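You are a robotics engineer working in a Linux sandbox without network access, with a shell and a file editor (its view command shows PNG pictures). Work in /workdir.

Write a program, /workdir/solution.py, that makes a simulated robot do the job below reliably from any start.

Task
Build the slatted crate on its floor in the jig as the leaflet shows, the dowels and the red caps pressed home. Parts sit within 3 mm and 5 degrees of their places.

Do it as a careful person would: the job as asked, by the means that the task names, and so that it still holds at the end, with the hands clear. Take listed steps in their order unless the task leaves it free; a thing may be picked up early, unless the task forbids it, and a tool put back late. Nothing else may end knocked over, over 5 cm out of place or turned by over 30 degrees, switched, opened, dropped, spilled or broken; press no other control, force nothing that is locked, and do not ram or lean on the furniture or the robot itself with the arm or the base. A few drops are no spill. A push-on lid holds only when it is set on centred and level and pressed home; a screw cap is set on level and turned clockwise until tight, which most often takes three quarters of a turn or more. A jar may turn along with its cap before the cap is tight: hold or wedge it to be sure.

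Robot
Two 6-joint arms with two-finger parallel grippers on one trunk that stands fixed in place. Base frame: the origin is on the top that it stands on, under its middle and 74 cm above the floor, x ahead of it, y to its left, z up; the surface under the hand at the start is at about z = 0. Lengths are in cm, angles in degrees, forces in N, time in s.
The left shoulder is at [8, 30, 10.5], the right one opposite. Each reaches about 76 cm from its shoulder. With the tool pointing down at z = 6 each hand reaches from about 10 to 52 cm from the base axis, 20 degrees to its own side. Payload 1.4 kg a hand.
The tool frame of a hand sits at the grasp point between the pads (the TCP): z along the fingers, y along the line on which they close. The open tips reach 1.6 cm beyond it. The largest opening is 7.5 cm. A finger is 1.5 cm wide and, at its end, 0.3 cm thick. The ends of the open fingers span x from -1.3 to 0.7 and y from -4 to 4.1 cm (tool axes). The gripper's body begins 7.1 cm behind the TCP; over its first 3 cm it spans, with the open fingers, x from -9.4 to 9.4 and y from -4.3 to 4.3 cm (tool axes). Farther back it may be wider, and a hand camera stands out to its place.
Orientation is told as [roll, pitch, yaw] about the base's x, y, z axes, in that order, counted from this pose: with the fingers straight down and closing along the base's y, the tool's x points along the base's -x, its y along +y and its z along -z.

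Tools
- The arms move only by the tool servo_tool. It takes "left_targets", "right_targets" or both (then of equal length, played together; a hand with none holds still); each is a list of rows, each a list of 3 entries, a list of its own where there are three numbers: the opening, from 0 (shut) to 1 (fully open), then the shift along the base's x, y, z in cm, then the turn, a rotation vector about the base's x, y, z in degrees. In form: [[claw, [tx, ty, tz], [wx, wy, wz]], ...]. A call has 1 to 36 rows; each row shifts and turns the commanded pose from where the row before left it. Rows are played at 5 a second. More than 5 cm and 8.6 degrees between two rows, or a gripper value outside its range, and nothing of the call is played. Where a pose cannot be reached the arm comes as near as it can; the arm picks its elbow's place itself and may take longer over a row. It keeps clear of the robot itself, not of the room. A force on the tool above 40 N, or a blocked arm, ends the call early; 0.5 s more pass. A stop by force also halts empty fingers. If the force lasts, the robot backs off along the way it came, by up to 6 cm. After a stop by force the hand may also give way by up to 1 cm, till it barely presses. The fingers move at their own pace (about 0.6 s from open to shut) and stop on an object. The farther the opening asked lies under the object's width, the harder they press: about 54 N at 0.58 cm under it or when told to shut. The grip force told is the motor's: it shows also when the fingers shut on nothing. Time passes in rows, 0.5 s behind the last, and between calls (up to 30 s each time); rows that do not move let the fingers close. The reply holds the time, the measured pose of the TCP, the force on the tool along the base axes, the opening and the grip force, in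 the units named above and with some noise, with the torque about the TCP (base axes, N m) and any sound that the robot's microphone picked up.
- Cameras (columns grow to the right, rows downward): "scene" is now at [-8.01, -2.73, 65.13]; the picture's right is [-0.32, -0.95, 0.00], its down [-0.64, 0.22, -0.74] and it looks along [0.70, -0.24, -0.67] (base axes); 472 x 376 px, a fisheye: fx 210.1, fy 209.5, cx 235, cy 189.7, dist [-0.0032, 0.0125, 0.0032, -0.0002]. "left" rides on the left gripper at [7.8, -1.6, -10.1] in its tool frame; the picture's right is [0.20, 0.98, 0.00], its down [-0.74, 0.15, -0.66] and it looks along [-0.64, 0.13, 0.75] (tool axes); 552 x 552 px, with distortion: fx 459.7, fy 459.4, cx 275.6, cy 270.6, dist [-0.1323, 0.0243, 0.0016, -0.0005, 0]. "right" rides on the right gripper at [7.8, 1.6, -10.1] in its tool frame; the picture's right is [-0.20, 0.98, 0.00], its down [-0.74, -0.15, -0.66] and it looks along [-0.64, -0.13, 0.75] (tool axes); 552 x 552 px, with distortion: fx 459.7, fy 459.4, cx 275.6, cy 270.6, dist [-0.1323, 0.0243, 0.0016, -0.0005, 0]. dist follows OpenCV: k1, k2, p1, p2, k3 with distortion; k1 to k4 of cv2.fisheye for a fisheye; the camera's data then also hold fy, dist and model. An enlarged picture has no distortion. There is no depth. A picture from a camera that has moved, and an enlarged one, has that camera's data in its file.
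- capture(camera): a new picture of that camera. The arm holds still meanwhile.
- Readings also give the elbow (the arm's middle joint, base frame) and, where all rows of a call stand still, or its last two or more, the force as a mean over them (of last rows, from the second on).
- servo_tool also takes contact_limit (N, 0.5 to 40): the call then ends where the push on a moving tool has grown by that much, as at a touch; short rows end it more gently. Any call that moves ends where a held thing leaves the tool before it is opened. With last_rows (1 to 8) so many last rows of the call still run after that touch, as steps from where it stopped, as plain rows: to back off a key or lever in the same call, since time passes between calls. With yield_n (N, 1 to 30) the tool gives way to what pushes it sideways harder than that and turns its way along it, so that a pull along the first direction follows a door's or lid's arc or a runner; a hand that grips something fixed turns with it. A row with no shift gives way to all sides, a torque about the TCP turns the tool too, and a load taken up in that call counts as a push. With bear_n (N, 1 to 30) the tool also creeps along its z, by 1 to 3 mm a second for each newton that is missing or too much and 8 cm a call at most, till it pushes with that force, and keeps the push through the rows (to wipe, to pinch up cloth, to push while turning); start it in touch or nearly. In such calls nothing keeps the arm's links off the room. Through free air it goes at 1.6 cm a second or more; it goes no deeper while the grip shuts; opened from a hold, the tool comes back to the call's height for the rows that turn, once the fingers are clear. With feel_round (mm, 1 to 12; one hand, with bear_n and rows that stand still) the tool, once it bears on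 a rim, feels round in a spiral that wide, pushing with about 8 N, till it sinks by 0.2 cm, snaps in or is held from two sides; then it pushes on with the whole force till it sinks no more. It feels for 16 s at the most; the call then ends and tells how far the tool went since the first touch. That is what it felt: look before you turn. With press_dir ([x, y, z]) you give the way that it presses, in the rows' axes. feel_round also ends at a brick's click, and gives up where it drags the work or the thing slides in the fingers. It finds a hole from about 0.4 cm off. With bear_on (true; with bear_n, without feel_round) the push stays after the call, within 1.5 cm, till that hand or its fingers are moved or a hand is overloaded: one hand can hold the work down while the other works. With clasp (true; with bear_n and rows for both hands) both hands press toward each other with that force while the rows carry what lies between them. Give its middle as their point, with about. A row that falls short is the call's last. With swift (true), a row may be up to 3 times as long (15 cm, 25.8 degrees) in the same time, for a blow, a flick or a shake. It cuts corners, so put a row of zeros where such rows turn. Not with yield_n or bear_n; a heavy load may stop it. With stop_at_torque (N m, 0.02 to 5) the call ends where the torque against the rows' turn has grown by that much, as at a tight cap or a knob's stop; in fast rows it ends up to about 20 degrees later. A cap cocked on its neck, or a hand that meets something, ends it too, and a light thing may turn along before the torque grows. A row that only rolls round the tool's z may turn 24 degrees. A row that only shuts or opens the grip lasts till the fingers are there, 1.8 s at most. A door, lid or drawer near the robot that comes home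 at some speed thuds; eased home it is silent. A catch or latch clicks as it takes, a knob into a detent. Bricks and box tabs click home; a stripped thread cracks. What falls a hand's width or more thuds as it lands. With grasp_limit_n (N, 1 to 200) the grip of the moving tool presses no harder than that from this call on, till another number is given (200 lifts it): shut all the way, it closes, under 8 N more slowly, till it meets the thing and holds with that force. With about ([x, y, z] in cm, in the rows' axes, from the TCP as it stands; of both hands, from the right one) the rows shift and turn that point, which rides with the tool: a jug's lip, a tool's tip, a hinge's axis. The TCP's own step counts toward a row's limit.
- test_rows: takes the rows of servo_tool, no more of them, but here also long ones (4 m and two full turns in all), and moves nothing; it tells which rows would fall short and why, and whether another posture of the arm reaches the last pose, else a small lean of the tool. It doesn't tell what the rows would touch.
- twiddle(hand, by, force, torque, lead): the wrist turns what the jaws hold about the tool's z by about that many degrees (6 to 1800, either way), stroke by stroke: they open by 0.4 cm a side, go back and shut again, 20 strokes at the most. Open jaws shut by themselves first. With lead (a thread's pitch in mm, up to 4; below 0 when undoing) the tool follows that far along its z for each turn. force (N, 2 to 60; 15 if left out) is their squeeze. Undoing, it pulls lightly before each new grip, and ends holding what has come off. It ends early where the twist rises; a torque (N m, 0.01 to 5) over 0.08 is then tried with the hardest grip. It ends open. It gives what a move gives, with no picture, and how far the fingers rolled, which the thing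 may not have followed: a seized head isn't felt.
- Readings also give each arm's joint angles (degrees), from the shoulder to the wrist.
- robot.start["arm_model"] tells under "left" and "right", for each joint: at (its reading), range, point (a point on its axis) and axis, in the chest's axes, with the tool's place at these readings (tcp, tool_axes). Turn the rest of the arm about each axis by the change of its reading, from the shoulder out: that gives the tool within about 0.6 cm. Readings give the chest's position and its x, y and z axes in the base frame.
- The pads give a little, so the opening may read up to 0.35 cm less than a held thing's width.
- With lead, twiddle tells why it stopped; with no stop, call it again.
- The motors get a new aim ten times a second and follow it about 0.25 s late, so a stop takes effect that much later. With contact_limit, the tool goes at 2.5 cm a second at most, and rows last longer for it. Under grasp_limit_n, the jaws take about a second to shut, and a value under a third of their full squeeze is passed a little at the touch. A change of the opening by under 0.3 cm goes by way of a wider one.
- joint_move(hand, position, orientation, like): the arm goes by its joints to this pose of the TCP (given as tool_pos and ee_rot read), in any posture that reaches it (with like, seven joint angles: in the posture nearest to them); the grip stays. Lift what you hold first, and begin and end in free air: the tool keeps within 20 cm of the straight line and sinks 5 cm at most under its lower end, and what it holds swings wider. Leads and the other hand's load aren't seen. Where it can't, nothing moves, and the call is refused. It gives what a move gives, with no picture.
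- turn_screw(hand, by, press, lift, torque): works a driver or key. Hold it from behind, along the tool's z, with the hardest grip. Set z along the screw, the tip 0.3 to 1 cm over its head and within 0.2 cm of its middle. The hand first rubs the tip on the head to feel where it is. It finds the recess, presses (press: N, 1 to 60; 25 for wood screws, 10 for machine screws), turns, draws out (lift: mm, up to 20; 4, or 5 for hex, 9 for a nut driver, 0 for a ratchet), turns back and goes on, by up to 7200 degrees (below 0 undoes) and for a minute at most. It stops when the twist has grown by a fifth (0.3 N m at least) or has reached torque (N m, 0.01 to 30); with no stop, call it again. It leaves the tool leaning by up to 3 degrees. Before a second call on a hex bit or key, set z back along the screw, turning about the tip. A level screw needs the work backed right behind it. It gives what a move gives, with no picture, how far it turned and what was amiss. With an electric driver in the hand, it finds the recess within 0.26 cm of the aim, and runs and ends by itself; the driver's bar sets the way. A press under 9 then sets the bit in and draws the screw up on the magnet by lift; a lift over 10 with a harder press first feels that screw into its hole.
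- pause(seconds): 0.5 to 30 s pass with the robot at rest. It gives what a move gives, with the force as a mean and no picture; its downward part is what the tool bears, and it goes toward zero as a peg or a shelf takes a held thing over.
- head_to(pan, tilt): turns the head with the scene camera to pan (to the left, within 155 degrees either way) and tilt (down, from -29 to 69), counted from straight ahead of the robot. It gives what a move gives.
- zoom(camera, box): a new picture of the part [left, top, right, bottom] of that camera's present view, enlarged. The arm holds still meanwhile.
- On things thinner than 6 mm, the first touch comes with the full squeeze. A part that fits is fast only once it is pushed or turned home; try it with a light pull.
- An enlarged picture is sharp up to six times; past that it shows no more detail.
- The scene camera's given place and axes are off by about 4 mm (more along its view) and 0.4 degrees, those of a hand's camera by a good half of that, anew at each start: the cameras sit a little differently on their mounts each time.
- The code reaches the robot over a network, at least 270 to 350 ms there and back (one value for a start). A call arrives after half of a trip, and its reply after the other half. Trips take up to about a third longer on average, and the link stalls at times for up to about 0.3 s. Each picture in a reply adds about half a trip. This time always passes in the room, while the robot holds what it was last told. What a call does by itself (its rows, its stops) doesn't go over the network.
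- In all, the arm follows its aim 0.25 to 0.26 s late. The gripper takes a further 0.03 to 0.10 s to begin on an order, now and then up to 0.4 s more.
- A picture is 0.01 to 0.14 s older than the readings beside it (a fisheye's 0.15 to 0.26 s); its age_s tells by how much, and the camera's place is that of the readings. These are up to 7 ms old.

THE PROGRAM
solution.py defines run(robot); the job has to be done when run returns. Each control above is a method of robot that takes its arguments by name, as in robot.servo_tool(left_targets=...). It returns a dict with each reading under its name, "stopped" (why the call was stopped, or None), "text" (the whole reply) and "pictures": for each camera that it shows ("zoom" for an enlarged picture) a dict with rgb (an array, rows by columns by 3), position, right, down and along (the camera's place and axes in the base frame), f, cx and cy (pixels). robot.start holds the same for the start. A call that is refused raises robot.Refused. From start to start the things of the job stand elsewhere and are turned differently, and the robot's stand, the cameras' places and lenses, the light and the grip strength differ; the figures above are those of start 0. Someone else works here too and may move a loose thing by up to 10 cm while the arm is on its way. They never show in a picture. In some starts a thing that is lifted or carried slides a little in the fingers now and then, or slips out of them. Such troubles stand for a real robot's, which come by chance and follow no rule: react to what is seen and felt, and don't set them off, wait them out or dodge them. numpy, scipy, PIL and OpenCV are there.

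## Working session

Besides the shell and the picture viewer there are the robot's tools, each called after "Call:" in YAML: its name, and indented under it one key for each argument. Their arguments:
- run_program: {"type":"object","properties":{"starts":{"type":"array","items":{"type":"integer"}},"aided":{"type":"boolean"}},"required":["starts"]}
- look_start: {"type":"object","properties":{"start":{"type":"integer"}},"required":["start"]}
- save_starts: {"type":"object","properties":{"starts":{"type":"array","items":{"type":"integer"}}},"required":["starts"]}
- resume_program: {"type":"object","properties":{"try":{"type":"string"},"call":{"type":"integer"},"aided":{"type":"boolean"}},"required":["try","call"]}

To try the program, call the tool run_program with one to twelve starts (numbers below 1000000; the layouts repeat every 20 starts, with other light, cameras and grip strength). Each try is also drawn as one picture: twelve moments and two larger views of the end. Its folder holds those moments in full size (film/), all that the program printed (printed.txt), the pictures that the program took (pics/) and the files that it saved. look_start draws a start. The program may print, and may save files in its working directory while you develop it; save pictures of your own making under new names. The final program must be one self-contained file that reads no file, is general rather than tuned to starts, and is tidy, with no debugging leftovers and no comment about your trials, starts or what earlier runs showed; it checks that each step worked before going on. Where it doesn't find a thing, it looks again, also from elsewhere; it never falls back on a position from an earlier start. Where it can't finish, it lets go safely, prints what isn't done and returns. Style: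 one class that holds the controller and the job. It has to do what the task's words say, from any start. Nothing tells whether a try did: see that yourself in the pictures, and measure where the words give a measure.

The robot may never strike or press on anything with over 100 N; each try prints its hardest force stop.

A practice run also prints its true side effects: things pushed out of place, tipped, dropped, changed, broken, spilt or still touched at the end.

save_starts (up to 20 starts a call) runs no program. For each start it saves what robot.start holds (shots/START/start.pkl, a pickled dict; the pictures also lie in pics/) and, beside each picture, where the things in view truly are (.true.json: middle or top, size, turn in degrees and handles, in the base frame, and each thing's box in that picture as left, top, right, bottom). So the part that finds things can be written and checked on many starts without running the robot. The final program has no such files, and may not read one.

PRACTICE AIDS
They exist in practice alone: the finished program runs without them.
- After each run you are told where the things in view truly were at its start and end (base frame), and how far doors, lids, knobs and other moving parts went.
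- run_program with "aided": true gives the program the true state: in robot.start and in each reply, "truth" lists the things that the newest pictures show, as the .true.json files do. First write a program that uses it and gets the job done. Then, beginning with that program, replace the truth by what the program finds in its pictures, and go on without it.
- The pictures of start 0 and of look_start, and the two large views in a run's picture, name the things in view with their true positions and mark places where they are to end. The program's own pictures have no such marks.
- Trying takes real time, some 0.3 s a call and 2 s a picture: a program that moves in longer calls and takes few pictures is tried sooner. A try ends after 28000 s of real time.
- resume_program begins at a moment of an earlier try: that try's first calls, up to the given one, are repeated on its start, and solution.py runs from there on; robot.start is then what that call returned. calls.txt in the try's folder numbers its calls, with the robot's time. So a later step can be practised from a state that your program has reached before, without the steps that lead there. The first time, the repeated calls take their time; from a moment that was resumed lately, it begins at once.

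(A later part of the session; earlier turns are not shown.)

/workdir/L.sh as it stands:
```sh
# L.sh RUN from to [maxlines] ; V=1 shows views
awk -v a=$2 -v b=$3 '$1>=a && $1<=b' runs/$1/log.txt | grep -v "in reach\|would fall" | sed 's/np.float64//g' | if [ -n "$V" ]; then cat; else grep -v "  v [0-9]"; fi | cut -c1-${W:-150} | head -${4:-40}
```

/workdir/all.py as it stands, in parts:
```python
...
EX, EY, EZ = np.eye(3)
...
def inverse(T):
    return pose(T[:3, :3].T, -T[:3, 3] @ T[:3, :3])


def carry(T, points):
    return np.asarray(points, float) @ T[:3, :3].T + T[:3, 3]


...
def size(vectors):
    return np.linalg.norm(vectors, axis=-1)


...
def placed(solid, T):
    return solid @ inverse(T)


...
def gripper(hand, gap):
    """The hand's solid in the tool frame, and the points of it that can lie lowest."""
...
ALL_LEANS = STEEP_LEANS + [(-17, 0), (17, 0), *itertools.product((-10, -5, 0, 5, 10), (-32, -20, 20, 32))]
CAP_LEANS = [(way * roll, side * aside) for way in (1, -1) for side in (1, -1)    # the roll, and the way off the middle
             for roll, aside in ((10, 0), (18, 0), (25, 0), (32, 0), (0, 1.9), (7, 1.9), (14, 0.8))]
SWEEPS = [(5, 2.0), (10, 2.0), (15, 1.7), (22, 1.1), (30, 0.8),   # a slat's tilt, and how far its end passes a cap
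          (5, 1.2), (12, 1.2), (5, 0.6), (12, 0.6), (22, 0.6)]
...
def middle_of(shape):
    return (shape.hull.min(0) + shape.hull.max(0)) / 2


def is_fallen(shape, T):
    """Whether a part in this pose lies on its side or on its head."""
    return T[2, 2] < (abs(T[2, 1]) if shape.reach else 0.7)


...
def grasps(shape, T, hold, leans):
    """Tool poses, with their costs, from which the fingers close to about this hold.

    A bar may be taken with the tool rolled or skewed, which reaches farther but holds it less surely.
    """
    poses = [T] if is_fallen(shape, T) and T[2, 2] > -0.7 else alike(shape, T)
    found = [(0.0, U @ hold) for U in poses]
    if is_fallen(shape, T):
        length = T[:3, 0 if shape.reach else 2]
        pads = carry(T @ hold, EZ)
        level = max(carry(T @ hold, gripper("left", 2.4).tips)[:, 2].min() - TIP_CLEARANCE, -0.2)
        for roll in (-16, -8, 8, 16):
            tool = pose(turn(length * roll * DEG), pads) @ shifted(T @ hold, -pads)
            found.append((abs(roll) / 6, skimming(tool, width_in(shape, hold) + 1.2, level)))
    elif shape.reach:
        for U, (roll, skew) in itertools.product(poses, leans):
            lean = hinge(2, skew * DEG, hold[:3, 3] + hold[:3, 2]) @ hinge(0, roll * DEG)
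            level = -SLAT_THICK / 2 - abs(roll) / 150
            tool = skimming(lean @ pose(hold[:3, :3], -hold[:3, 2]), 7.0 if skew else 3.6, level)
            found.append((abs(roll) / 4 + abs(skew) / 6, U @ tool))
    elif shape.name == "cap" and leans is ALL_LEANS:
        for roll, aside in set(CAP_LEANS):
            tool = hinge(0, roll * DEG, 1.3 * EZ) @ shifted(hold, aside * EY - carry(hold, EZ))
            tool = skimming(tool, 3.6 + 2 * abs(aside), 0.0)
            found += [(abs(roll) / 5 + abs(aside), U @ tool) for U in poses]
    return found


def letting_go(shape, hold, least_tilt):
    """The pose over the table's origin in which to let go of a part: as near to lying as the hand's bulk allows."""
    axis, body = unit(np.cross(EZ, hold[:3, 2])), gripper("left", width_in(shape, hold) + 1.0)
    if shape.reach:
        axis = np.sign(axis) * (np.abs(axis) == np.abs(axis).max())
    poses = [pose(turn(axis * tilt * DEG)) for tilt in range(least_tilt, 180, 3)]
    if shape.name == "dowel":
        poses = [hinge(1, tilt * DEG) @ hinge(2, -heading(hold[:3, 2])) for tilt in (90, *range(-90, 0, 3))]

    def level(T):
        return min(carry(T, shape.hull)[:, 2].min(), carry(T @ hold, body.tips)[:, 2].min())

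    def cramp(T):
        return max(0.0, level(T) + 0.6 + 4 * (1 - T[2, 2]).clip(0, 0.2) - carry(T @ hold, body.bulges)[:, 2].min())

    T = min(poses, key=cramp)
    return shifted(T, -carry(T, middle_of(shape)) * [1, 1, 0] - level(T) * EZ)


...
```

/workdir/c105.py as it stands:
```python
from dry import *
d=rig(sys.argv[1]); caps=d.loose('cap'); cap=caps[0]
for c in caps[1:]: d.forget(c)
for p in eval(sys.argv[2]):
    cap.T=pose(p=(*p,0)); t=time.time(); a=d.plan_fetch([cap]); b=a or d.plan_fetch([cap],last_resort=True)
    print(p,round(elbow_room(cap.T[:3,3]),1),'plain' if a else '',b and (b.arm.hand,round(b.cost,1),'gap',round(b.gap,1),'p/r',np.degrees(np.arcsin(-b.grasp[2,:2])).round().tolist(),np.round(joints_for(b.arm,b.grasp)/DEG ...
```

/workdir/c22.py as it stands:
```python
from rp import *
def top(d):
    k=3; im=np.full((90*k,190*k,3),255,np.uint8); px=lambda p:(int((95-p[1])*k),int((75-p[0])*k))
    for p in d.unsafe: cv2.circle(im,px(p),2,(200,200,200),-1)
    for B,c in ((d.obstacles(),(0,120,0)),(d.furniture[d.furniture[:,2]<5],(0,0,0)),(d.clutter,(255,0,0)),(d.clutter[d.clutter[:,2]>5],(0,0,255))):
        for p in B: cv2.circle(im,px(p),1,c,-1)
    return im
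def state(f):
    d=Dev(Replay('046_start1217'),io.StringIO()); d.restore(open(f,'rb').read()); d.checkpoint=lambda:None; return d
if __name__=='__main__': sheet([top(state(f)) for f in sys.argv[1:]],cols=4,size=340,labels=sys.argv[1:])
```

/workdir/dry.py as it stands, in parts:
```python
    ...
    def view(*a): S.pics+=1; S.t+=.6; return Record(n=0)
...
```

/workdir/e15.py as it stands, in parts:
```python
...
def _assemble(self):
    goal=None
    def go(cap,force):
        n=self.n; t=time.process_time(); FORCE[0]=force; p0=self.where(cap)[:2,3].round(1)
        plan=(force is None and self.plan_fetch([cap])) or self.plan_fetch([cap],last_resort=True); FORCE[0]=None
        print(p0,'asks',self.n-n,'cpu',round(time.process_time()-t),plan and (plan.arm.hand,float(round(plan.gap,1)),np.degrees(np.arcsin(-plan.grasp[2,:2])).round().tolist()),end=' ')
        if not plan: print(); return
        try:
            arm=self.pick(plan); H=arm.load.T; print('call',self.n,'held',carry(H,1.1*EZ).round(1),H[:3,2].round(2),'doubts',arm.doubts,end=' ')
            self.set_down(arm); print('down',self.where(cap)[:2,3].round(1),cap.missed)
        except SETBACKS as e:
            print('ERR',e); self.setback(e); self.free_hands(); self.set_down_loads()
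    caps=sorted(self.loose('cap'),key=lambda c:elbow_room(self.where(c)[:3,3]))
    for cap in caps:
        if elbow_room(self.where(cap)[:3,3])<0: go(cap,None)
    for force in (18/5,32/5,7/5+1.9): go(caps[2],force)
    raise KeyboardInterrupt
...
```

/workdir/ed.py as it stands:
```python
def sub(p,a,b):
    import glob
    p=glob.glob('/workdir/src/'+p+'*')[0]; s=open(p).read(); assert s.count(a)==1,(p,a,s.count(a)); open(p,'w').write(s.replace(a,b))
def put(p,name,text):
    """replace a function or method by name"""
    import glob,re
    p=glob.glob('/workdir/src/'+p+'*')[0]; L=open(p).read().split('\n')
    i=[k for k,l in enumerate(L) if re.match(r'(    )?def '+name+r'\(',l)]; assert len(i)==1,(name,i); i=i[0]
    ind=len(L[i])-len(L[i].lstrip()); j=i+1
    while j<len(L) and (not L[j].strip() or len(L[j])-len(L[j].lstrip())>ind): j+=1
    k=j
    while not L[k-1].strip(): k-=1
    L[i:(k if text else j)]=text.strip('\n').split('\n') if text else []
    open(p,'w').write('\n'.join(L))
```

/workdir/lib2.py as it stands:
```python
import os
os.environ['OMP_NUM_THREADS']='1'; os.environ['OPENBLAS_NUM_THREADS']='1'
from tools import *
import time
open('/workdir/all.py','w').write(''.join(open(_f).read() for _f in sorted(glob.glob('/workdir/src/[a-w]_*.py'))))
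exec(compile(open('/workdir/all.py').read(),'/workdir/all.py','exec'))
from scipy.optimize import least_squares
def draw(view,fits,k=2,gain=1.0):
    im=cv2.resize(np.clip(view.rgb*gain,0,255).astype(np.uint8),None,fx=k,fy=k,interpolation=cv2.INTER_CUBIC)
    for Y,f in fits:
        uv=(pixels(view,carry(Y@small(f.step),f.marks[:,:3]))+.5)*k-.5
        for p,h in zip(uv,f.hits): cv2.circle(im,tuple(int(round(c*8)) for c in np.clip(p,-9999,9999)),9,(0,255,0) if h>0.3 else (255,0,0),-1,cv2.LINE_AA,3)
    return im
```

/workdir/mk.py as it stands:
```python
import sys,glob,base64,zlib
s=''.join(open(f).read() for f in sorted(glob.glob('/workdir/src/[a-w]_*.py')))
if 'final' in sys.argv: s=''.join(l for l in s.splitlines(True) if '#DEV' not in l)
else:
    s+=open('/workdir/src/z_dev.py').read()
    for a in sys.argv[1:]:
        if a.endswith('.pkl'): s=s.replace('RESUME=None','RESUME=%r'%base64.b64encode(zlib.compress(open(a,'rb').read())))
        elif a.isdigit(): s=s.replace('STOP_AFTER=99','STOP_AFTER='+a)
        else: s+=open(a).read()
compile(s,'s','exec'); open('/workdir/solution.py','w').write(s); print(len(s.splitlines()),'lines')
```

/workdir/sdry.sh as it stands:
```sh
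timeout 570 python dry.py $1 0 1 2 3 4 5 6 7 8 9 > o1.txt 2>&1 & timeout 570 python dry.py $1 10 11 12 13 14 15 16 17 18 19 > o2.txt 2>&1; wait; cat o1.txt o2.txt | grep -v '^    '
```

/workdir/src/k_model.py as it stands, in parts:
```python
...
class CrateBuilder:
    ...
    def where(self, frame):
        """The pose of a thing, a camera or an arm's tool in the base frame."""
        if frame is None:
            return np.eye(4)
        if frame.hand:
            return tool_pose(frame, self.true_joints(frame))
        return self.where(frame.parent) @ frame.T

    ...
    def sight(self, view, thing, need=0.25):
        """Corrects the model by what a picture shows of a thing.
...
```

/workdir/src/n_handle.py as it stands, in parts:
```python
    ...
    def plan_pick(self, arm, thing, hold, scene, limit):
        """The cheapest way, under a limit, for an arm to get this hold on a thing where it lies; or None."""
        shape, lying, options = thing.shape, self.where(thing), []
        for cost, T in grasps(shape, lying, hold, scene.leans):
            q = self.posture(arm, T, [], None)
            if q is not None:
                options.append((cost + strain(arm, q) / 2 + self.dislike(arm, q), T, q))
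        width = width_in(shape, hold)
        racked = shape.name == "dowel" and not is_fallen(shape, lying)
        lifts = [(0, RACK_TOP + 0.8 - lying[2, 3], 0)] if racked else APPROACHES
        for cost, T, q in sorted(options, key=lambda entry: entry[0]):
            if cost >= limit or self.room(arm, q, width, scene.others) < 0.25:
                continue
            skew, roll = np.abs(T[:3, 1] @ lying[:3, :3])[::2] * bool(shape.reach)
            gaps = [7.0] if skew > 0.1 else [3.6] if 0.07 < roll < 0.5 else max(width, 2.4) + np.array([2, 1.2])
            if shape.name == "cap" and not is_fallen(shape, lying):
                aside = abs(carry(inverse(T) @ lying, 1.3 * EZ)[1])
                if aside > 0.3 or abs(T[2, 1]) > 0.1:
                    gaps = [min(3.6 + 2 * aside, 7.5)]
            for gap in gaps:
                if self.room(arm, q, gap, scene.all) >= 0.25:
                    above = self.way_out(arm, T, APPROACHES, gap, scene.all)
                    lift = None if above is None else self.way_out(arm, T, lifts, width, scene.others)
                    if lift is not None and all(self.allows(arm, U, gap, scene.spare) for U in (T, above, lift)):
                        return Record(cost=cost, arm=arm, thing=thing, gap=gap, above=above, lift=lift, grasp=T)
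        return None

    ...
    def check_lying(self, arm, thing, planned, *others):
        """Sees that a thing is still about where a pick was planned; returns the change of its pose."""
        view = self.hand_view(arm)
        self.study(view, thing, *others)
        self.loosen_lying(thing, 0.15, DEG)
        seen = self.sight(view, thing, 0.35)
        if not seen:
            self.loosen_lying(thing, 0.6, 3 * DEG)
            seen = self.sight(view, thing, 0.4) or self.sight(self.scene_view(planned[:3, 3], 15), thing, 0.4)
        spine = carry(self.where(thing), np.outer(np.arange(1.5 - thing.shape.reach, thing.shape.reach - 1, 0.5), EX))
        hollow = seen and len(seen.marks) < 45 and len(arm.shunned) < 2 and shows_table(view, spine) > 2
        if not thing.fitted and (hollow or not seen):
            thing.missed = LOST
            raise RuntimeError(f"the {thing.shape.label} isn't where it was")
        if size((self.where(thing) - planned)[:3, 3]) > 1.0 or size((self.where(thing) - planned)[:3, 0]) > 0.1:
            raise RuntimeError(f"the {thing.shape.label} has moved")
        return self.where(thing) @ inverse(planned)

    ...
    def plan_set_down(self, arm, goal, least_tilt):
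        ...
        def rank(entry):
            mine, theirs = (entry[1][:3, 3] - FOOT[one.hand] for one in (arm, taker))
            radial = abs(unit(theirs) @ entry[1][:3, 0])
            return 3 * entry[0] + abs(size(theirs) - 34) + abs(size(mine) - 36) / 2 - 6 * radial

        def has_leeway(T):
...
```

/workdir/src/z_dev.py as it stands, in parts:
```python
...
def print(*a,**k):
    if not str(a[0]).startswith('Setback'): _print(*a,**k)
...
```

Call:
run_program:
  starts: [1209,1206,1208,1212]
  aided: true

```text
start 1209: the program ran to its end; ended at 248 s after 154 calls; force stops 1, the hardest at 40 N; side effects: none; picture: runs/047_start1209/film.png
truly, at the start (base frame, cm): long drilled slat middle [19.5, 57.8, 0.8], turned -88.0 degrees; long drilled slat middle [36.6, 61.0, 0.8], turned -82.0 degrees; short drilled slat middle [58.7, 2.1, 0.8], turned 49.0 degrees; short drilled slat middle [58.2, 15.2, 0.8], turned -18.0 degrees; green slat middle [0.8, 48.8, 0.8], turned -64.0 degrees; green slat middle [44.3, 64.0, 0.8], turned -96.0 degrees; short drilled slat middle [10.1, -12.5, 0.8], turned 93.0 degrees; short drilled slat middle [12.4, 15.0, 0.8], turned -118.0 degrees; long drilled slat middle [49.9, 61.2, 0.8], turned -91.0 degrees; long drilled slat middle [27.1, 59.4, 0.8], turned 104.0 degrees; crate handle middle [31.6, 3.5, 2.3], turned -119.0 degrees; crate handle middle [56.6, 23.0, 2.3], turned 6.0 degrees; corner dowel middle [23.8, -11.0, 6.8], turned -90.0 degrees; corner dowel middle [28.8, -11.0, 6.8], turned -90.0 degrees; corner dowel middle [33.8, -11.0, 6.8], turned -90.0 degrees; corner dowel middle [38.8, -11.0, 6.8], turned -90.0 degrees
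truly, at the end (base frame, cm): long drilled slat middle [19.5, 57.8, 0.8], turned -88.0 degrees; long drilled slat middle [36.6, 61.0, 0.8], turned -82.0 degrees; short drilled slat middle [58.7, 2.1, 0.8], turned 49.0 degrees; short drilled slat middle [58.2, 15.2, 0.8], turned -18.0 degrees; green slat middle [0.8, 48.8, 0.8], turned -64.0 degrees; short drilled slat middle [10.1, -12.5, 0.8], turned 93.0 degrees; short drilled slat middle [12.4, 15.0, 0.8], turned -118.0 degrees; long drilled slat middle [27.1, 59.4, 0.8], turned 104.0 degrees; crate handle middle [31.6, 3.5, 2.3], turned -119.0 degrees; crate handle middle [56.6, 23.0, 2.3], turned 6.0 degrees; corner dowel middle [23.8, -11.0, 6.8], turned -90.0 degrees; corner dowel middle [28.8, -11.0, 6.8], turned -90.0 degrees; corner dowel middle [33.8, -11.0, 6.8], turned -90.0 degrees; corner dowel middle [38.8, -11.0, 6.8], turned -90.0 degrees; dowel cap middle [22.5, 16.0, 1.1], turned 60.0 degrees; dowel cap middle [49.8, 31.2, 1.1], turned 110.0 degrees
[13.9 28. ] asks 33 cpu 2 ('left', 4.9, [-5.0, -14.0]) ERR the cap isn't where it was
[23.2  2.2] asks 0 cpu 0 ('right', 5.3, [10.0, -14.0]) call 132 held [ 0.1 -0.   1.4] [-0.17 -0.   -0.99] doubts 2 down [ 39.2 -36.3] 0
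[ 39.2 -36.3] asks 0 cpu 0 ('right', 4.4, [8.0, -32.0]) ERR the right arm stopped (stopped in row 2 (right hand): the force on the tool passed its limit at 40 N (the readings are from after the stop); the commanded pose is now the measured one)
[ 39.1 -36.2] asks 0 cpu 0 ('right', 7.3, [10.0, -7.0]) ERR the cap isn't where it was
FAIL KeyboardInterrupt() calls 154 pics 62 real 207 cpu 13 left 20

start 1206: the program ran to its end; ended at 293 s after 153 calls; force stops 0; side effects: none; picture: runs/047_start1206/film.png
truly, at the start (base frame, cm): long drilled slat middle [13.4, 50.9, 0.8], turned 86.0 degrees; long drilled slat middle [39.2, 48.8, 0.8], turned -93.0 degrees; short drilled slat middle [28.9, -6.9, 0.8], turned -64.0 degrees; short drilled slat middle [54.6, 12.9, 0.8], turned -45.0 degrees; green slat middle [23.4, 50.9, 0.8], turned -85.0 degrees; green slat middle [44.9, 47.2, 0.8], turned -95.0 degrees; short drilled slat middle [64.1, -3.9, 0.8], turned -70.0 degrees; short drilled slat middle [38.1, -6.1, 0.8], turned -90.0 degrees; long drilled slat middle [50.5, 43.5, 0.8], turned -92.0 degrees; long drilled slat middle [33.0, 51.9, 0.8], turned -93.0 degrees; crate handle middle [15.8, 1.6, 2.3], turned 85.0 degrees; crate handle middle [55.4, -19.8, 2.3], turned -163.0 degrees; corner dowel middle [23.8, -21.0, 6.8], turned -90.0 degrees; corner dowel middle [28.8, -21.0, 6.8], turned -90.0 degrees; corner dowel middle [33.8, -21.0, 6.8], turned -90.0 degrees; corner dowel middle [38.8, -21.0, 6.8], turned -90.0 degrees
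truly, at the end (base frame, cm): long drilled slat middle [13.4, 50.9, 0.8], turned 86.0 degrees; long drilled slat middle [39.2, 48.8, 0.8], turned -93.0 degrees; short drilled slat middle [28.9, -6.9, 0.8], turned -64.0 degrees; short drilled slat middle [54.6, 12.9, 0.8], turned -45.0 degrees; green slat middle [23.4, 50.9, 0.8], turned -85.0 degrees; green slat middle [44.9, 47.2, 0.8], turned -95.0 degrees; short drilled slat middle [64.1, -3.9, 0.8], turned -70.0 degrees; short drilled slat middle [38.1, -6.1, 0.8], turned -90.0 degrees; long drilled slat middle [50.5, 43.5, 0.8], turned -92.0 degrees; long drilled slat middle [33.0, 51.9, 0.8], turned -93.0 degrees; crate handle middle [15.8, 1.6, 2.3], turned 85.0 degrees; crate handle middle [55.4, -19.8, 2.3], turned -163.0 degrees; corner dowel middle [23.8, -21.0, 6.8], turned -90.0 degrees; corner dowel middle [28.8, -21.0, 6.8], turned -90.0 degrees; corner dowel middle [33.8, -21.0, 6.8], turned -90.0 degrees; corner dowel middle [38.8, -21.0, 6.8], turned -90.0 degrees
[15.6 33.2] asks 7 cpu 0 ('left', 4.4, [-15.0, 0.0]) call 106 held [0. 0. 1.] [ 0.26  0.   -0.97] doubts 0 down [ 8.9 66. ] 0
[8.8 7.9] asks 7 cpu 0 ('right', 5.3, [10.0, 14.0]) call 132 held [-0.1  0.   1.4] [-0.16  0.   -0.99] doubts 2 down [ 18.1 -62.9] 0
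[ 18.1 -62.9] asks 0 cpu 0 ('right', 4.4, [8.0, -32.0]) ERR the fingers didn't close on the cap
[ 18.1 -62.9] asks 0 cpu 0 ('right', 7.3, [10.0, -7.0]) ERR the cap has moved
FAIL KeyboardInterrupt() calls 153 pics 64 real 251 cpu 17 left 20

start 1208: the program ran to its end; ended at 337 s after 233 calls; force stops 1, the hardest at 40 N; side effects: none; picture: runs/047_start1208/film.png
truly, at the start (base frame, cm): long drilled slat middle [15.1, 60.6, 0.8], turned 45.0 degrees; long drilled slat middle [39.2, 61.6, 0.8], turned -91.0 degrees; short drilled slat middle [27.3, 4.7, 0.8], turned 105.0 degrees; short drilled slat middle [56.5, -11.9, 0.8], turned 117.0 degrees; green slat middle [27.4, 62.3, 0.8], turned -89.0 degrees; green slat middle [44.4, 60.8, 0.8], turned -91.0 degrees; short drilled slat middle [15.4, -6.8, 0.8], turned 81.0 degrees; short drilled slat middle [41.1, 5.1, 0.8], turned 66.0 degrees; long drilled slat middle [49.5, 60.2, 0.8], turned -91.0 degrees; long drilled slat middle [33.5, 63.6, 0.8], turned -85.0 degrees; crate handle middle [33.3, 3.0, 2.3], turned -90.0 degrees; crate handle middle [56.0, 12.1, 2.3], turned -100.0 degrees; corner dowel middle [23.8, -11.0, 6.8], turned -90.0 degrees; corner dowel middle [28.8, -11.0, 6.8], turned -90.0 degrees; corner dowel middle [33.8, -11.0, 6.8], turned -90.0 degrees; corner dowel middle [38.8, -11.0, 6.8], turned -90.0 degrees
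truly, at the end (base frame, cm): long drilled slat middle [15.1, 60.6, 0.8], turned 45.0 degrees; long drilled slat middle [39.2, 61.6, 0.8], turned -91.0 degrees; short drilled slat middle [27.3, 4.7, 0.8], turned 105.0 degrees; short drilled slat middle [56.5, -11.9, 0.8], turned 117.0 degrees; green slat middle [27.4, 62.3, 0.8], turned -89.0 degrees; green slat middle [44.4, 60.8, 0.8], turned -91.0 degrees; short drilled slat middle [15.4, -6.8, 0.8], turned 81.0 degrees; short drilled slat middle [41.1, 5.1, 0.8], turned 66.0 degrees; long drilled slat middle [49.5, 60.2, 0.8], turned -91.0 degrees; long drilled slat middle [33.5, 63.6, 0.8], turned -85.0 degrees; crate handle middle [33.3, 3.0, 2.3], turned -90.0 degrees; crate handle middle [56.0, 12.1, 2.3], turned -100.0 degrees; corner dowel middle [23.8, -11.0, 6.8], turned -90.0 degrees; corner dowel middle [28.8, -11.0, 6.8], turned -90.0 degrees; corner dowel middle [33.8, -11.0, 6.8], turned -90.0 degrees; corner dowel middle [38.8, -11.0, 6.8], turned -90.0 degrees
[15.7 29.4] asks 80 cpu 1 ('left', 4.4, [-15.0, 0.0]) call 171 held [0.  0.  1.1] [ 0.27  0.   -0.96] doubts 0 down [ 9. 66.] 0
[10.7 18.9] asks 3 cpu 0 ('left', 4.4, [10.0, -0.0]) call 193 held [-0.  0.  1.] [-0.16  0.   -0.99] doubts 0 down [ 9. -6.] 0
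[17.3 14.5] asks 4 cpu 0 ('right', 4.9, [10.0, 14.0]) call 215 held [-0.   0.   1.6] [-0.16  0.   -0.99] doubts 2 down [ 38.8 -35.6] 0
[ 38.8 -35.6] asks 0 cpu 0 ('right', 4.4, [8.0, 32.0]) ERR the right arm stopped (stopped in row 1 (right hand): the force on the tool passed its limit at 40 N (the readings are from after the stop); the commanded pose is now the measured one)
[ 38.8 -35.6] asks 0 cpu 0 ('right', 7.3, [10.0, -7.0]) ERR the cap has moved
FAIL KeyboardInterrupt() calls 233 pics 65 real 288 cpu 14 left 20

start 1212: the program ran to its end; ended at 306 s after 239 calls; force stops 0; side effects: none; picture: runs/047_start1212/film.png
truly, at the start (base frame, cm): long drilled slat middle [9.7, 9.6, 0.8], turned -1.0 degrees; long drilled slat middle [39.5, 19.5, 0.8], turned -86.0 degrees; short drilled slat middle [27.8, -39.3, 0.8], turned -81.0 degrees; short drilled slat middle [55.1, -26.2, 0.8], turned -21.0 degrees; green slat middle [24.8, 18.6, 0.8], turned -88.0 degrees; green slat middle [44.8, 25.0, 0.8], turned -88.0 degrees; short drilled slat middle [22.0, -36.4, 0.8], turned -88.0 degrees; short drilled slat middle [42.7, -40.4, 0.8], turned -78.0 degrees; long drilled slat middle [49.8, 20.0, 0.8], turned -90.0 degrees; long drilled slat middle [32.2, 18.8, 0.8], turned -87.0 degrees; crate handle middle [33.5, -36.3, 2.3], turned -91.0 degrees; crate handle middle [55.9, -41.8, 2.3], turned 117.0 degrees; corner dowel middle [23.8, -51.0, 6.8], turned -90.0 degrees; dowel cap middle [21.3, -13.2, 1.1], turned 18.0 degrees; dowel cap middle [11.8, -6.0, 1.1], turned -38.0 degrees; dowel cap middle [15.5, -23.5, 1.1], turned -58.0 degrees
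truly, at the end (base frame, cm): long drilled slat middle [9.7, 9.6, 0.8], turned -1.0 degrees; long drilled slat middle [39.5, 19.5, 0.8], turned -86.0 degrees; short drilled slat middle [27.8, -39.3, 0.8], turned -81.0 degrees; short drilled slat middle [55.1, -26.2, 0.8], turned -21.0 degrees; green slat middle [24.8, 18.6, 0.8], turned -88.0 degrees; green slat middle [44.8, 25.0, 0.8], turned -88.0 degrees; short drilled slat middle [22.0, -36.4, 0.8], turned -88.0 degrees; short drilled slat middle [42.7, -40.4, 0.8], turned -78.0 degrees; long drilled slat middle [49.8, 20.0, 0.8], turned -90.0 degrees; long drilled slat middle [32.2, 18.8, 0.8], turned -87.0 degrees; crate handle middle [33.5, -36.3, 2.3], turned -91.0 degrees; crate handle middle [55.9, -41.8, 2.3], turned 117.0 degrees; corner dowel middle [23.8, -51.0, 6.8], turned -90.0 degrees; corner dowel middle [28.8, -51.0, 6.8], turned -90.0 degrees; corner dowel middle [33.8, -51.0, 6.8], turned -90.0 degrees; corner dowel middle [38.8, -51.0, 6.8], turned -90.0 degrees
[ 14.8 -36.9] asks 62 cpu 1 ('right', 4.4, [-25.0, 0.0]) call 154 held [-0.1 -0.   1.1] [ 0.43  0.   -0.9 ] doubts 0 down [ 15. -63.] 0
[ 15.5 -23.6] asks 48 cpu 1 ('left', 4.4, [20.0, -0.0]) ERR the robot's own body is in the way
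[ 21.4 -13.2] asks 0 cpu 0 ('left', 4.9, [10.0, -14.0]) call 220 held [-0.  -0.   1.8] [-0.17 -0.   -0.98] doubts 2 down [38.6 41.6] 0
[38.6 41.6] asks 0 cpu 0 ('left', 4.4, [8.0, 32.0]) ERR the fingers didn't close on the cap
[38.6 41.6] asks 0 cpu 0 ('left', 7.3, [10.0, 7.0]) ERR the cap has moved
FAIL KeyboardInterrupt() calls 239 pics 60 real 262 cpu 16 left 20
```

```bash
cd /workdir && cp final_045.py solution.py
```

```text
(no output)
```

```bash
cd /workdir && grep -v "fall short\|in reach" runs/047_start1209/log.txt | sed -n '/pick left cap/,$p' | cut -c1-200 | head -14; cat vv.py | head -30; grep -v "fall short\|in reach" runs/047_start1212/log.txt | grep -A3 "pick left cap" | cut -c1-200 | head; grep "fall short" runs/047_start1212/log.txt | tail -3 | cut -c1-330
```

```text
115 pick left cap [13.9 28.   0. ] cost 5.4 gap 4.920453629853827 at [ 0.3 -1.   2.7] pitch/roll [ -4.9 -14. ] q [ 20. -18. 145.  66.  98.  37.]
120     v 120 l f0:64 l9:68 s11:76 | d17[-1,0,0] d18[-1,0,0] d19[-2,1,0] d20[-1,0,0]
123 SETBACK the cap isn't where it was @ pick check_lying
124 pick right cap [23.2  2.2  0. ] cost 3.8 gap 5.3131355911805365 at [-0.6  0.1  2.7] pitch/roll [  9.7 -14. ] q [58. 23. 99. 48. 75.  0.]
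126     v 126 r f0:54 s2:51 h5:68 s11:73 c12:75 l15:76 | d17[-1,0,0] d18[-1,0,0] d19[-2,1,0] d20[-1,1,0]
128     v 128 r  | d17[-1,0,0] d18[-1,0,0] d19[-2,1,0] d20[-1,1,0]
132 set_down right
134     v 134 r c7:45 | d17[-1,0,0] d18[-1,0,0] d19[-2,1,0] d20[-1,1,0]
139     v 139 r c7:86 | d17[-1,1,0] d18[-1,1,0] d19[-2,1,0] d20[-1,1,0]
139 pick right cap [ 39.2 -36.3   0. ] cost 6.7 gap 4.385138126918653 at [ 0.2 -0.5  2.9] pitch/roll [  8.5 -32. ] q [-28.  14. 117.  36.  60.   9.]
141     v 141 r  | d17[-1,1,0] d18[-1,1,0] d19[-2,1,0] d20[-1,1,0]
143     v 143 r  | d17[-1,1,0] d18[-1,1,0] d19[-2,1,0] d20[-1,1,0]
145    ! ['stopped in row 2 (right hand): the force on the tool passed its limit at 40 N (the readings are from after the stop); the commanded pose is now the measured one']
145 SETBACK the right arm stopped (stopped in row 2 (right hand): the force on the tool passed its limit at 40 N (the readings are from after the stop); the commanded pose is now the measured one) @ p
# vv.py RUN n1 n2 ... [kind=cap] [half=70] [raw] : logged views with fitted marks
from lib2 import *
def vv(run,ns,kind=None,half=70,raw=False,cols=3,size=500,out='/workdir/v/a.png'):
    d=rundir(run); V={v[0]:v for v in pickle.load(open(d+'/views.pkl','rb'))}; fs=picfiles(d); ims=[]
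    for n in ns:
        _,k,c,F=V[n]; view=make_view(loadpic(fs[k+len(fs)-1-max(v[1] for v in V.values()) if "000_" not in sorted(glob.glob(fs[0].rsplit("/",1)[0]+"/*"))[0] else k])); H,W=view.rgb.shape[:2]
        c0=np.array([W/2,H/2]); h=max(W,H)/2
        if kind:
            C=[x for x in F if x[0]==kind]
            if C:
                P=[pixels(view,carry(x[1],x[2])).mean(0) for x in C]; c0=min(P,key=lambda p:size_(p-[W/2,H/2])); h=half
        z=size/(2*h); M=np.array([[z,0,size/2-z*c0[0]],[0,z,size/2-z*c0[1]]])
        im=cv2.warpAffine(view.rgb,M,(size,size),flags=cv2.INTER_CUBIC)
        if not raw:
            for name,Y,m,hits,s,Y0 in F:
                uv=pixels(view,carry(Y,m))@M[:,:2].T+M[:,2]
                for p,hh in zip(uv,hits): cv2.circle(im,tuple(int(round(c*8)) for c in np.clip(p,-9999,9999)),8,((0,255,0) if s else (0,200,255)) if hh>0.3 else (255,0,255),-1,cv2.LINE_AA,3)
        ims.append(im)
    sheet(ims,out,cols,labels=[f'{n} {V[n][2]}' for n in ns])
size_=size
if __name__=='__main__':
    kw=dict(a.split('=') for a in sys.argv[2:] if '=' in a); kw={k:(int(v) if v.isdigit() else v) for k,v in kw.items()}
    vv(sys.argv[1],[int(a) for a in sys.argv[2:] if a.isdigit()],**kw)
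210 pick left cap [ 15.5 -23.6   0. ] cost 1.7 gap 4.4 at [-0.1  0.3  2.2] pitch/roll [20. -0.] q [79. 61. 37. 63. 91.  4.]
212 SETBACK the robot's own body is in the way @ pick
212 pick left cap [ 21.4 -13.2   0. ] cost 3.8 gap 4.899580557393756 at [-1.  -0.1  2.7] pitch/roll [  9.7 -14. ] q [ 76.  46.  64.  61. 103.  -1.]
214     v 214 l f0:71 s2:78 s11:84 h12:74 s13:77 c15:68 | d16[0,-1,0] d17[0,-1,0] d18[0,-1,0] d19[0,-1,0]
216     v 216 l  | d16[0,-1,0] d17[0,-1,0] d18[0,-1,0] d19[0,-1,0]
220 set_down left
--
227 pick left cap [38.6 41.6 -0. ] cost 6.7 gap 4.385138126918646 at [0.4 0.4 2.9] pitch/roll [ 8.5 32. ] q [-35.  22. 106.  43.  58.   0.]
229     v 229 l g3:72 l5:79 | d16[0,-1,0] d17[0,-1,0] d18[0,-1,0] d19[0,-1,0]
231     v 231 l  | d16[0,-1,0] d17[0,-1,0] d18[0,-1,0] d19[0,-1,0]
209    ! ["right hand would fall short: row 1 (row 1: the arm would meet the robot's body; short by 11.8 cm and 46.0 degrees; no clear posture reaches the last pose from here)"]
210    ! ["right hand would fall short: row 1 (row 1: the arm would meet the robot's body; short by 11.8 cm and 46.0 degrees; no clear posture reaches the last pose from here)"]
212    ! ["left hand would fall short: row 1 (row 1: the arm would meet the robot's body; short by 0.7 cm and 3.0 degrees; no clear posture reaches the last pose from here; it does with the tool turned by [-4.0, 14.0, -5.0] degrees about the base axes)"]
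```

```bash
cd /workdir && python vv.py 047_start1209 120 123 126 128 141 143 size=330; grep "^12[0-3]\|^11[5-9]" runs/047_start1209/calls.txt
```

```text
115 174.1 s test_rows
116 174.5 s test_rows
117 174.9 s test_rows
118 175.3 s test_rows
119 181.4 s servo_tool
120 181.8 s capture
121 184.1 s head_to
122 184.5 s capture
123 185.0 s zoom
```

View /workdir/v/a.png

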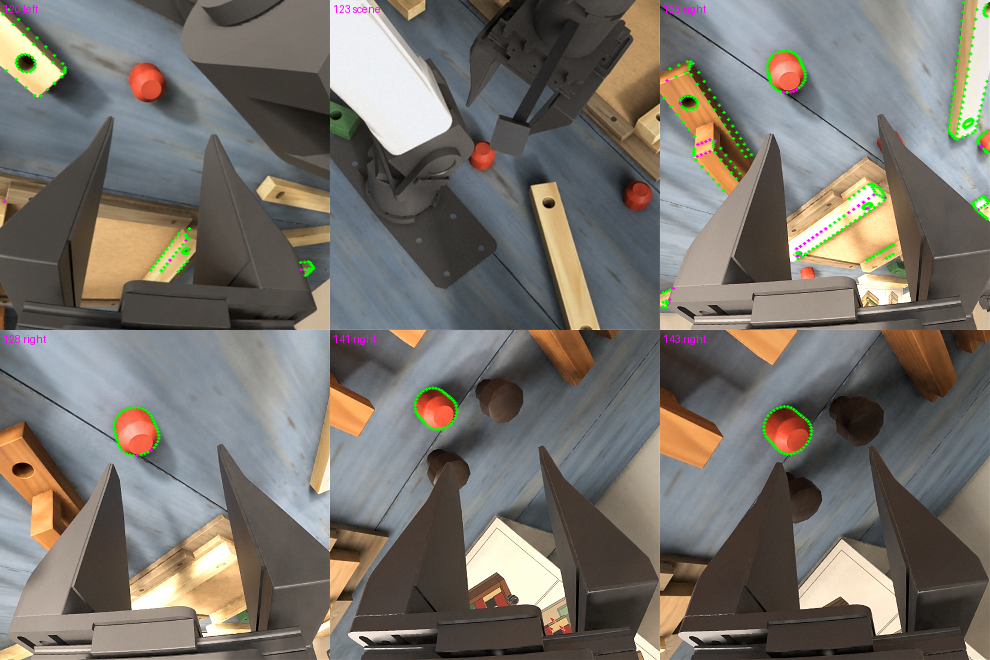

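```bash
cd /workdir; grep -n "def robot_screen" -A16 src/*.py; grep -n "def shown_marks" -A10 src/*.py; grep -n "def has_colour" -B8 -A8 src/*.py; cat > c106.py <<'EOF'
from c22 import *
for k in range(20):
    d=state(f'v/st_{k}.pkl'); c=d.floor.T[:3,3]; C=d.clutter[(d.clutter[:,0]>5)&(d.clutter[:,0]<48)&(abs(d.clutter[:,1])<72)]
    print(k,round(c[1]),len(C) and (round(size(C[:,:2]-c[:2]).min()),C[size(C[:,:2]-c[:2]).argmin(),:2].round().tolist()),end='; ')
EOF
python c106.py
```

```text
src/k_model.py:198:    def robot_screen(self, camera):
src/k_model.py-199-        """The arms as a solid, grown enough to cover all that they may hide from this camera."""
src/k_model.py-200-        pieces = []
src/k_model.py-201-        for hand, arm in self.arms.items():
src/k_model.py-202-            links = body_poses(arm, self.true_joints(arm))
src/k_model.py-203-            hand_solid = placed(gripper(hand, round(arm.gap, 1)).solid, links[6])
src/k_model.py-204-            if camera is arm.camera:
src/k_model.py-205-                pieces += [grown(hand_solid[:-2], 0.12), grown(arm_solid(links), 0.8)]
src/k_model.py-206-            else:
src/k_model.py-207-                pieces += [grown(hand_solid, 0.25), grown(arm_solid(links), 0.8)]
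src/k_model.py-208-        return np.concatenate(pieces)
src/k_model.py-209-
src/k_model.py-210-    def attend(self, view):
src/k_model.py-211-        """Turns to a picture, and frees what was worked out from the last one."""
src/k_model.py-212-        if view.camera is self.head.camera:
src/k_model.py-213-            self.head.T = view.told
src/k_model.py-214-        if view.cache is not self.cache:
src/c_vis.py:158:def shown_marks(view, Y, lines, screen):
src/c_vis.py-159-    """Point, direction and line number of each mark that is in the picture and not behind the screen."""
src/c_vis.py-160-    marks = np.concatenate([np.c_[line, np.full(len(line), k)] for k, line in enumerate(lines)])
src/c_vis.py-161-    marks = marks[in_frame(view, pixels(view, carry(Y, marks[:, :3])))]
src/c_vis.py-162-    return marks[~hidden(screen, np.zeros(3), carry(Y, marks[:, :3]))]
src/c_vis.py-163-
src/d_map.py-26-    return np.median(tints[tints[:, 0] < np.percentile(tints[:, 0], 15) + 0.25], 0)
src/d_map.py-27-
src/d_map.py-28-
src/d_map.py-29-def tint_off_table(view, rgb):
src/d_map.py-30-    """Tint counted from the table's; what is nearly overexposed gets back the warmth it lost."""
src/d_map.py-31-    return tint(rgb) - view.camera.table + np.clip(rgb[..., :1] / 25 - 9, 0, 1) * [0.3, 0, 0]
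src/d_map.py-32-
src/d_map.py-33-
src/d_map.py:34:def has_colour(tints, colour):
src/d_map.py-35-    warm, green, bright = np.moveaxis(tints, -1, 0)
src/d_map.py-36-    stained = warm - green - bright > 0.8
src/d_map.py-37-    if colour == "table":
src/d_map.py-38-        return (warm < 0.27) & (np.abs(green) < 0.3)
src/d_map.py-39-    if colour == "wood":
src/d_map.py-40-        return (warm + np.clip(bright, 0, 0.4) / 3 > 0.33) & (np.abs(green - 0.15) < 0.3) & ~stained
src/d_map.py-41-    if colour == "green":
src/d_map.py-42-        return green > 0.42
0 -10 (50, [34.0, -61.0]); 1 10 (51, [26.0, -40.0]); 2 -20 (50, [38.0, -70.0]); 3 0 (51, [45.0, -50.0]); 4 25 (51, [31.0, -26.0]); 5 -20 (50, [35.0, -70.0]); 6 20 (51, [35.0, -31.0]); 7 20 (51, [35.0, -31.0]); 8 30 (51, [35.0, -21.0]); 9 30 (51, [35.0, -21.0]); 10 -20 (50, [38.0, -70.0]); 11 0 (51, [45.0, -50.0]); 12 -10 (51, [46.0, -59.0]); 13 30 (51, [35.0, -21.0]); 14 20 (51, [35.0, -31.0]); 15 -20 (50, [38.0, -70.0]); 16 40 (51, [35.0, -11.0]); 17 30 (51, [35.0, -21.0]); 18 0 (50, [38.0, -50.0]); 19 30 (12, [47.0, 34.0]); 
```

```bash
cd /workdir && python - <<'EOF'
from ed import *
sub('n_','''        seen = self.sight(view, thing, 0.35)
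        if not seen:
''','''        seen = self.sight(view, thing, 0.35)
        if seen is None:                                          # the arm's model hides more than the arm does
            view.screen = placed(gripper(arm.hand, round(arm.gap, 1)).solid[:-2], self.where(arm))
            seen = self.sight(view, thing, 0.45)
        if not seen:
''')
sub('e_','''CAP_LEANS = [(way * roll, side * aside) for way in (1, -1) for side in (1, -1)    # the roll, and the way off the middle
             for roll, aside in ((10, 0), (18, 0), (25, 0), (32, 0), (0, 1.9), (7, 1.9), (14, 0.8))]
''','''CAP_LEANS = [*itertools.product((-21, -16, -10, 10, 16, 21), (0,)),       # the roll, and how far off the cap's middle
             *itertools.product((-13, 13), (-0.8, 0.8)), *itertools.product((-7, 0, 7), (-1.9, 1.9))]
''')
sub('e_','''    A bar may be taken with the tool rolled or skewed, which reaches farther but holds it less surely.
''','''    The tool may be rolled, skewed or off the middle, which reaches farther but holds the part less surely.
''')
sub('e_','''        for roll, aside in set(CAP_LEANS):
''','''        for roll, aside in CAP_LEANS:
''')
sub('e_','''3.6 + 2 * abs(aside), 0.0)''','''3.6 + 2 * abs(aside), -0.12)''')
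sub('n_','''            skew, roll = np.abs(T[:3, 1] @ lying[:3, :3])[::2] * bool(shape.reach)
            gaps = [7.0] if skew > 0.1 else [3.6] if 0.07 < roll < 0.5 else max(width, 2.4) + np.array([2, 1.2])
            if shape.name == "cap" and not is_fallen(shape, lying):
                aside = abs(carry(inverse(T) @ lying, 1.3 * EZ)[1])
                if aside > 0.3 or abs(T[2, 1]) > 0.1:
                    gaps = [min(3.6 + 2 * aside, 7.5)]
            for gap in gaps:
''','''            for gap in openings(shape, inverse(T) @ lying, width):
''')
sub('e_','''def letting_go(''','''def openings(shape, T, width):
    """The gaps with which the fingers can come down on a part that has this pose in the tool frame, the best first."""
    skew, roll = np.abs(T[1, :3:2])
    aside = abs(carry(T, middle_of(shape))[1])
    if shape.name == "cap" and (aside > 0.5 or 0.07 < roll < 0.5):
        return [min(3.6 + 2 * aside, 7.4)]
    if shape.reach and (skew > 0.1 or 0.07 < roll < 0.5):
        return [7.0 if skew > 0.1 else 3.6]
    return max(width, 2.4) + np.array([2, 1.2])


def letting_go(''')
sub('n_','''            return 3 * entry[0] + abs(size(theirs) - 34) + abs(size(mine) - 36) / 2 - 6 * radial
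''','''            astray = max(0.0, size((entry[1] - self.floor.T)[:3, 3]) - 43)
            return 3 * (entry[0] + astray) + abs(size(theirs) - 34) + abs(size(mine) - 36) / 2 - 6 * radial
''')
EOF
cat lib2.py | head -12; python c105.py keep/c1206.pkl '[(23.8,25.7),(23.8,31),(35,35.4),(35,36.4),(35,37.4)]' | sed 's/np.float64//g'
sed -i 's|for force in (18/5,32/5,7/5+1.9)|for force in (7/5+1.9,16/5,21/5)|' e15.py; python mk.py e15.py; (sh sdry.sh > dry_out.txt 2>&1 &)
```

```text
import os
os.environ['OMP_NUM_THREADS']='1'; os.environ['OPENBLAS_NUM_THREADS']='1'
from tools import *
import time
open('/workdir/all.py','w').write(''.join(open(_f).read() for _f in sorted(glob.glob('/workdir/src/[a-w]_*.py'))))
exec(compile(open('/workdir/all.py').read(),'/workdir/all.py','exec'))
from scipy.optimize import least_squares
def draw(view,fits,k=2,gain=1.0):
    im=cv2.resize(np.clip(view.rgb*gain,0,255).astype(np.uint8),None,fx=k,fy=k,interpolation=cv2.INTER_CUBIC)
    for Y,f in fits:
        uv=(pixels(view,carry(Y@small(f.step),f.marks[:,:3]))+.5)*k-.5
        for p,h in zip(uv,f.hits): cv2.circle(im,tuple(int(round(c*8)) for c in np.clip(p,-9999,9999)),9,(0,255,0) if h>0.3 else (255,0,0),-1,cv2.LINE_AA,3)
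(23.8, 25.7) 6.7  ('right', (5.9), 'gap', (3.8), 'p/r', [-5.0, 16.0], [77.0, 62.0, 37.0, 65.0, 90.0, -102.0]) 1
(23.8, 31) 6.2  ('left', (3.5), 'gap', (3.8), 'p/r', [10.0, 16.0], [-18.0, -31.0, 152.0, 42.0, 85.0, 44.0]) 0
(35, 35.4) 17.9  ('left', (6.9), 'gap', (3.9), 'p/r', [38.0, 16.0], [-25.0, 27.0, 100.0, 76.0, 53.0, -101.0]) 2
(35, 36.4) 18.1 plain ('left', (3.1), 'gap', (3.6), 'p/r', [-15.0, -0.0], [-29.0, 3.0, 130.0, 43.0, 76.0, 106.0]) 0
(35, 37.4) 18.3 plain ('left', (0.0), 'gap', (4.4), 'p/r', [10.0, -0.0], [-14.0, 10.0, 117.0, 43.0, 90.0, 1.0]) 0
2985 lines
```

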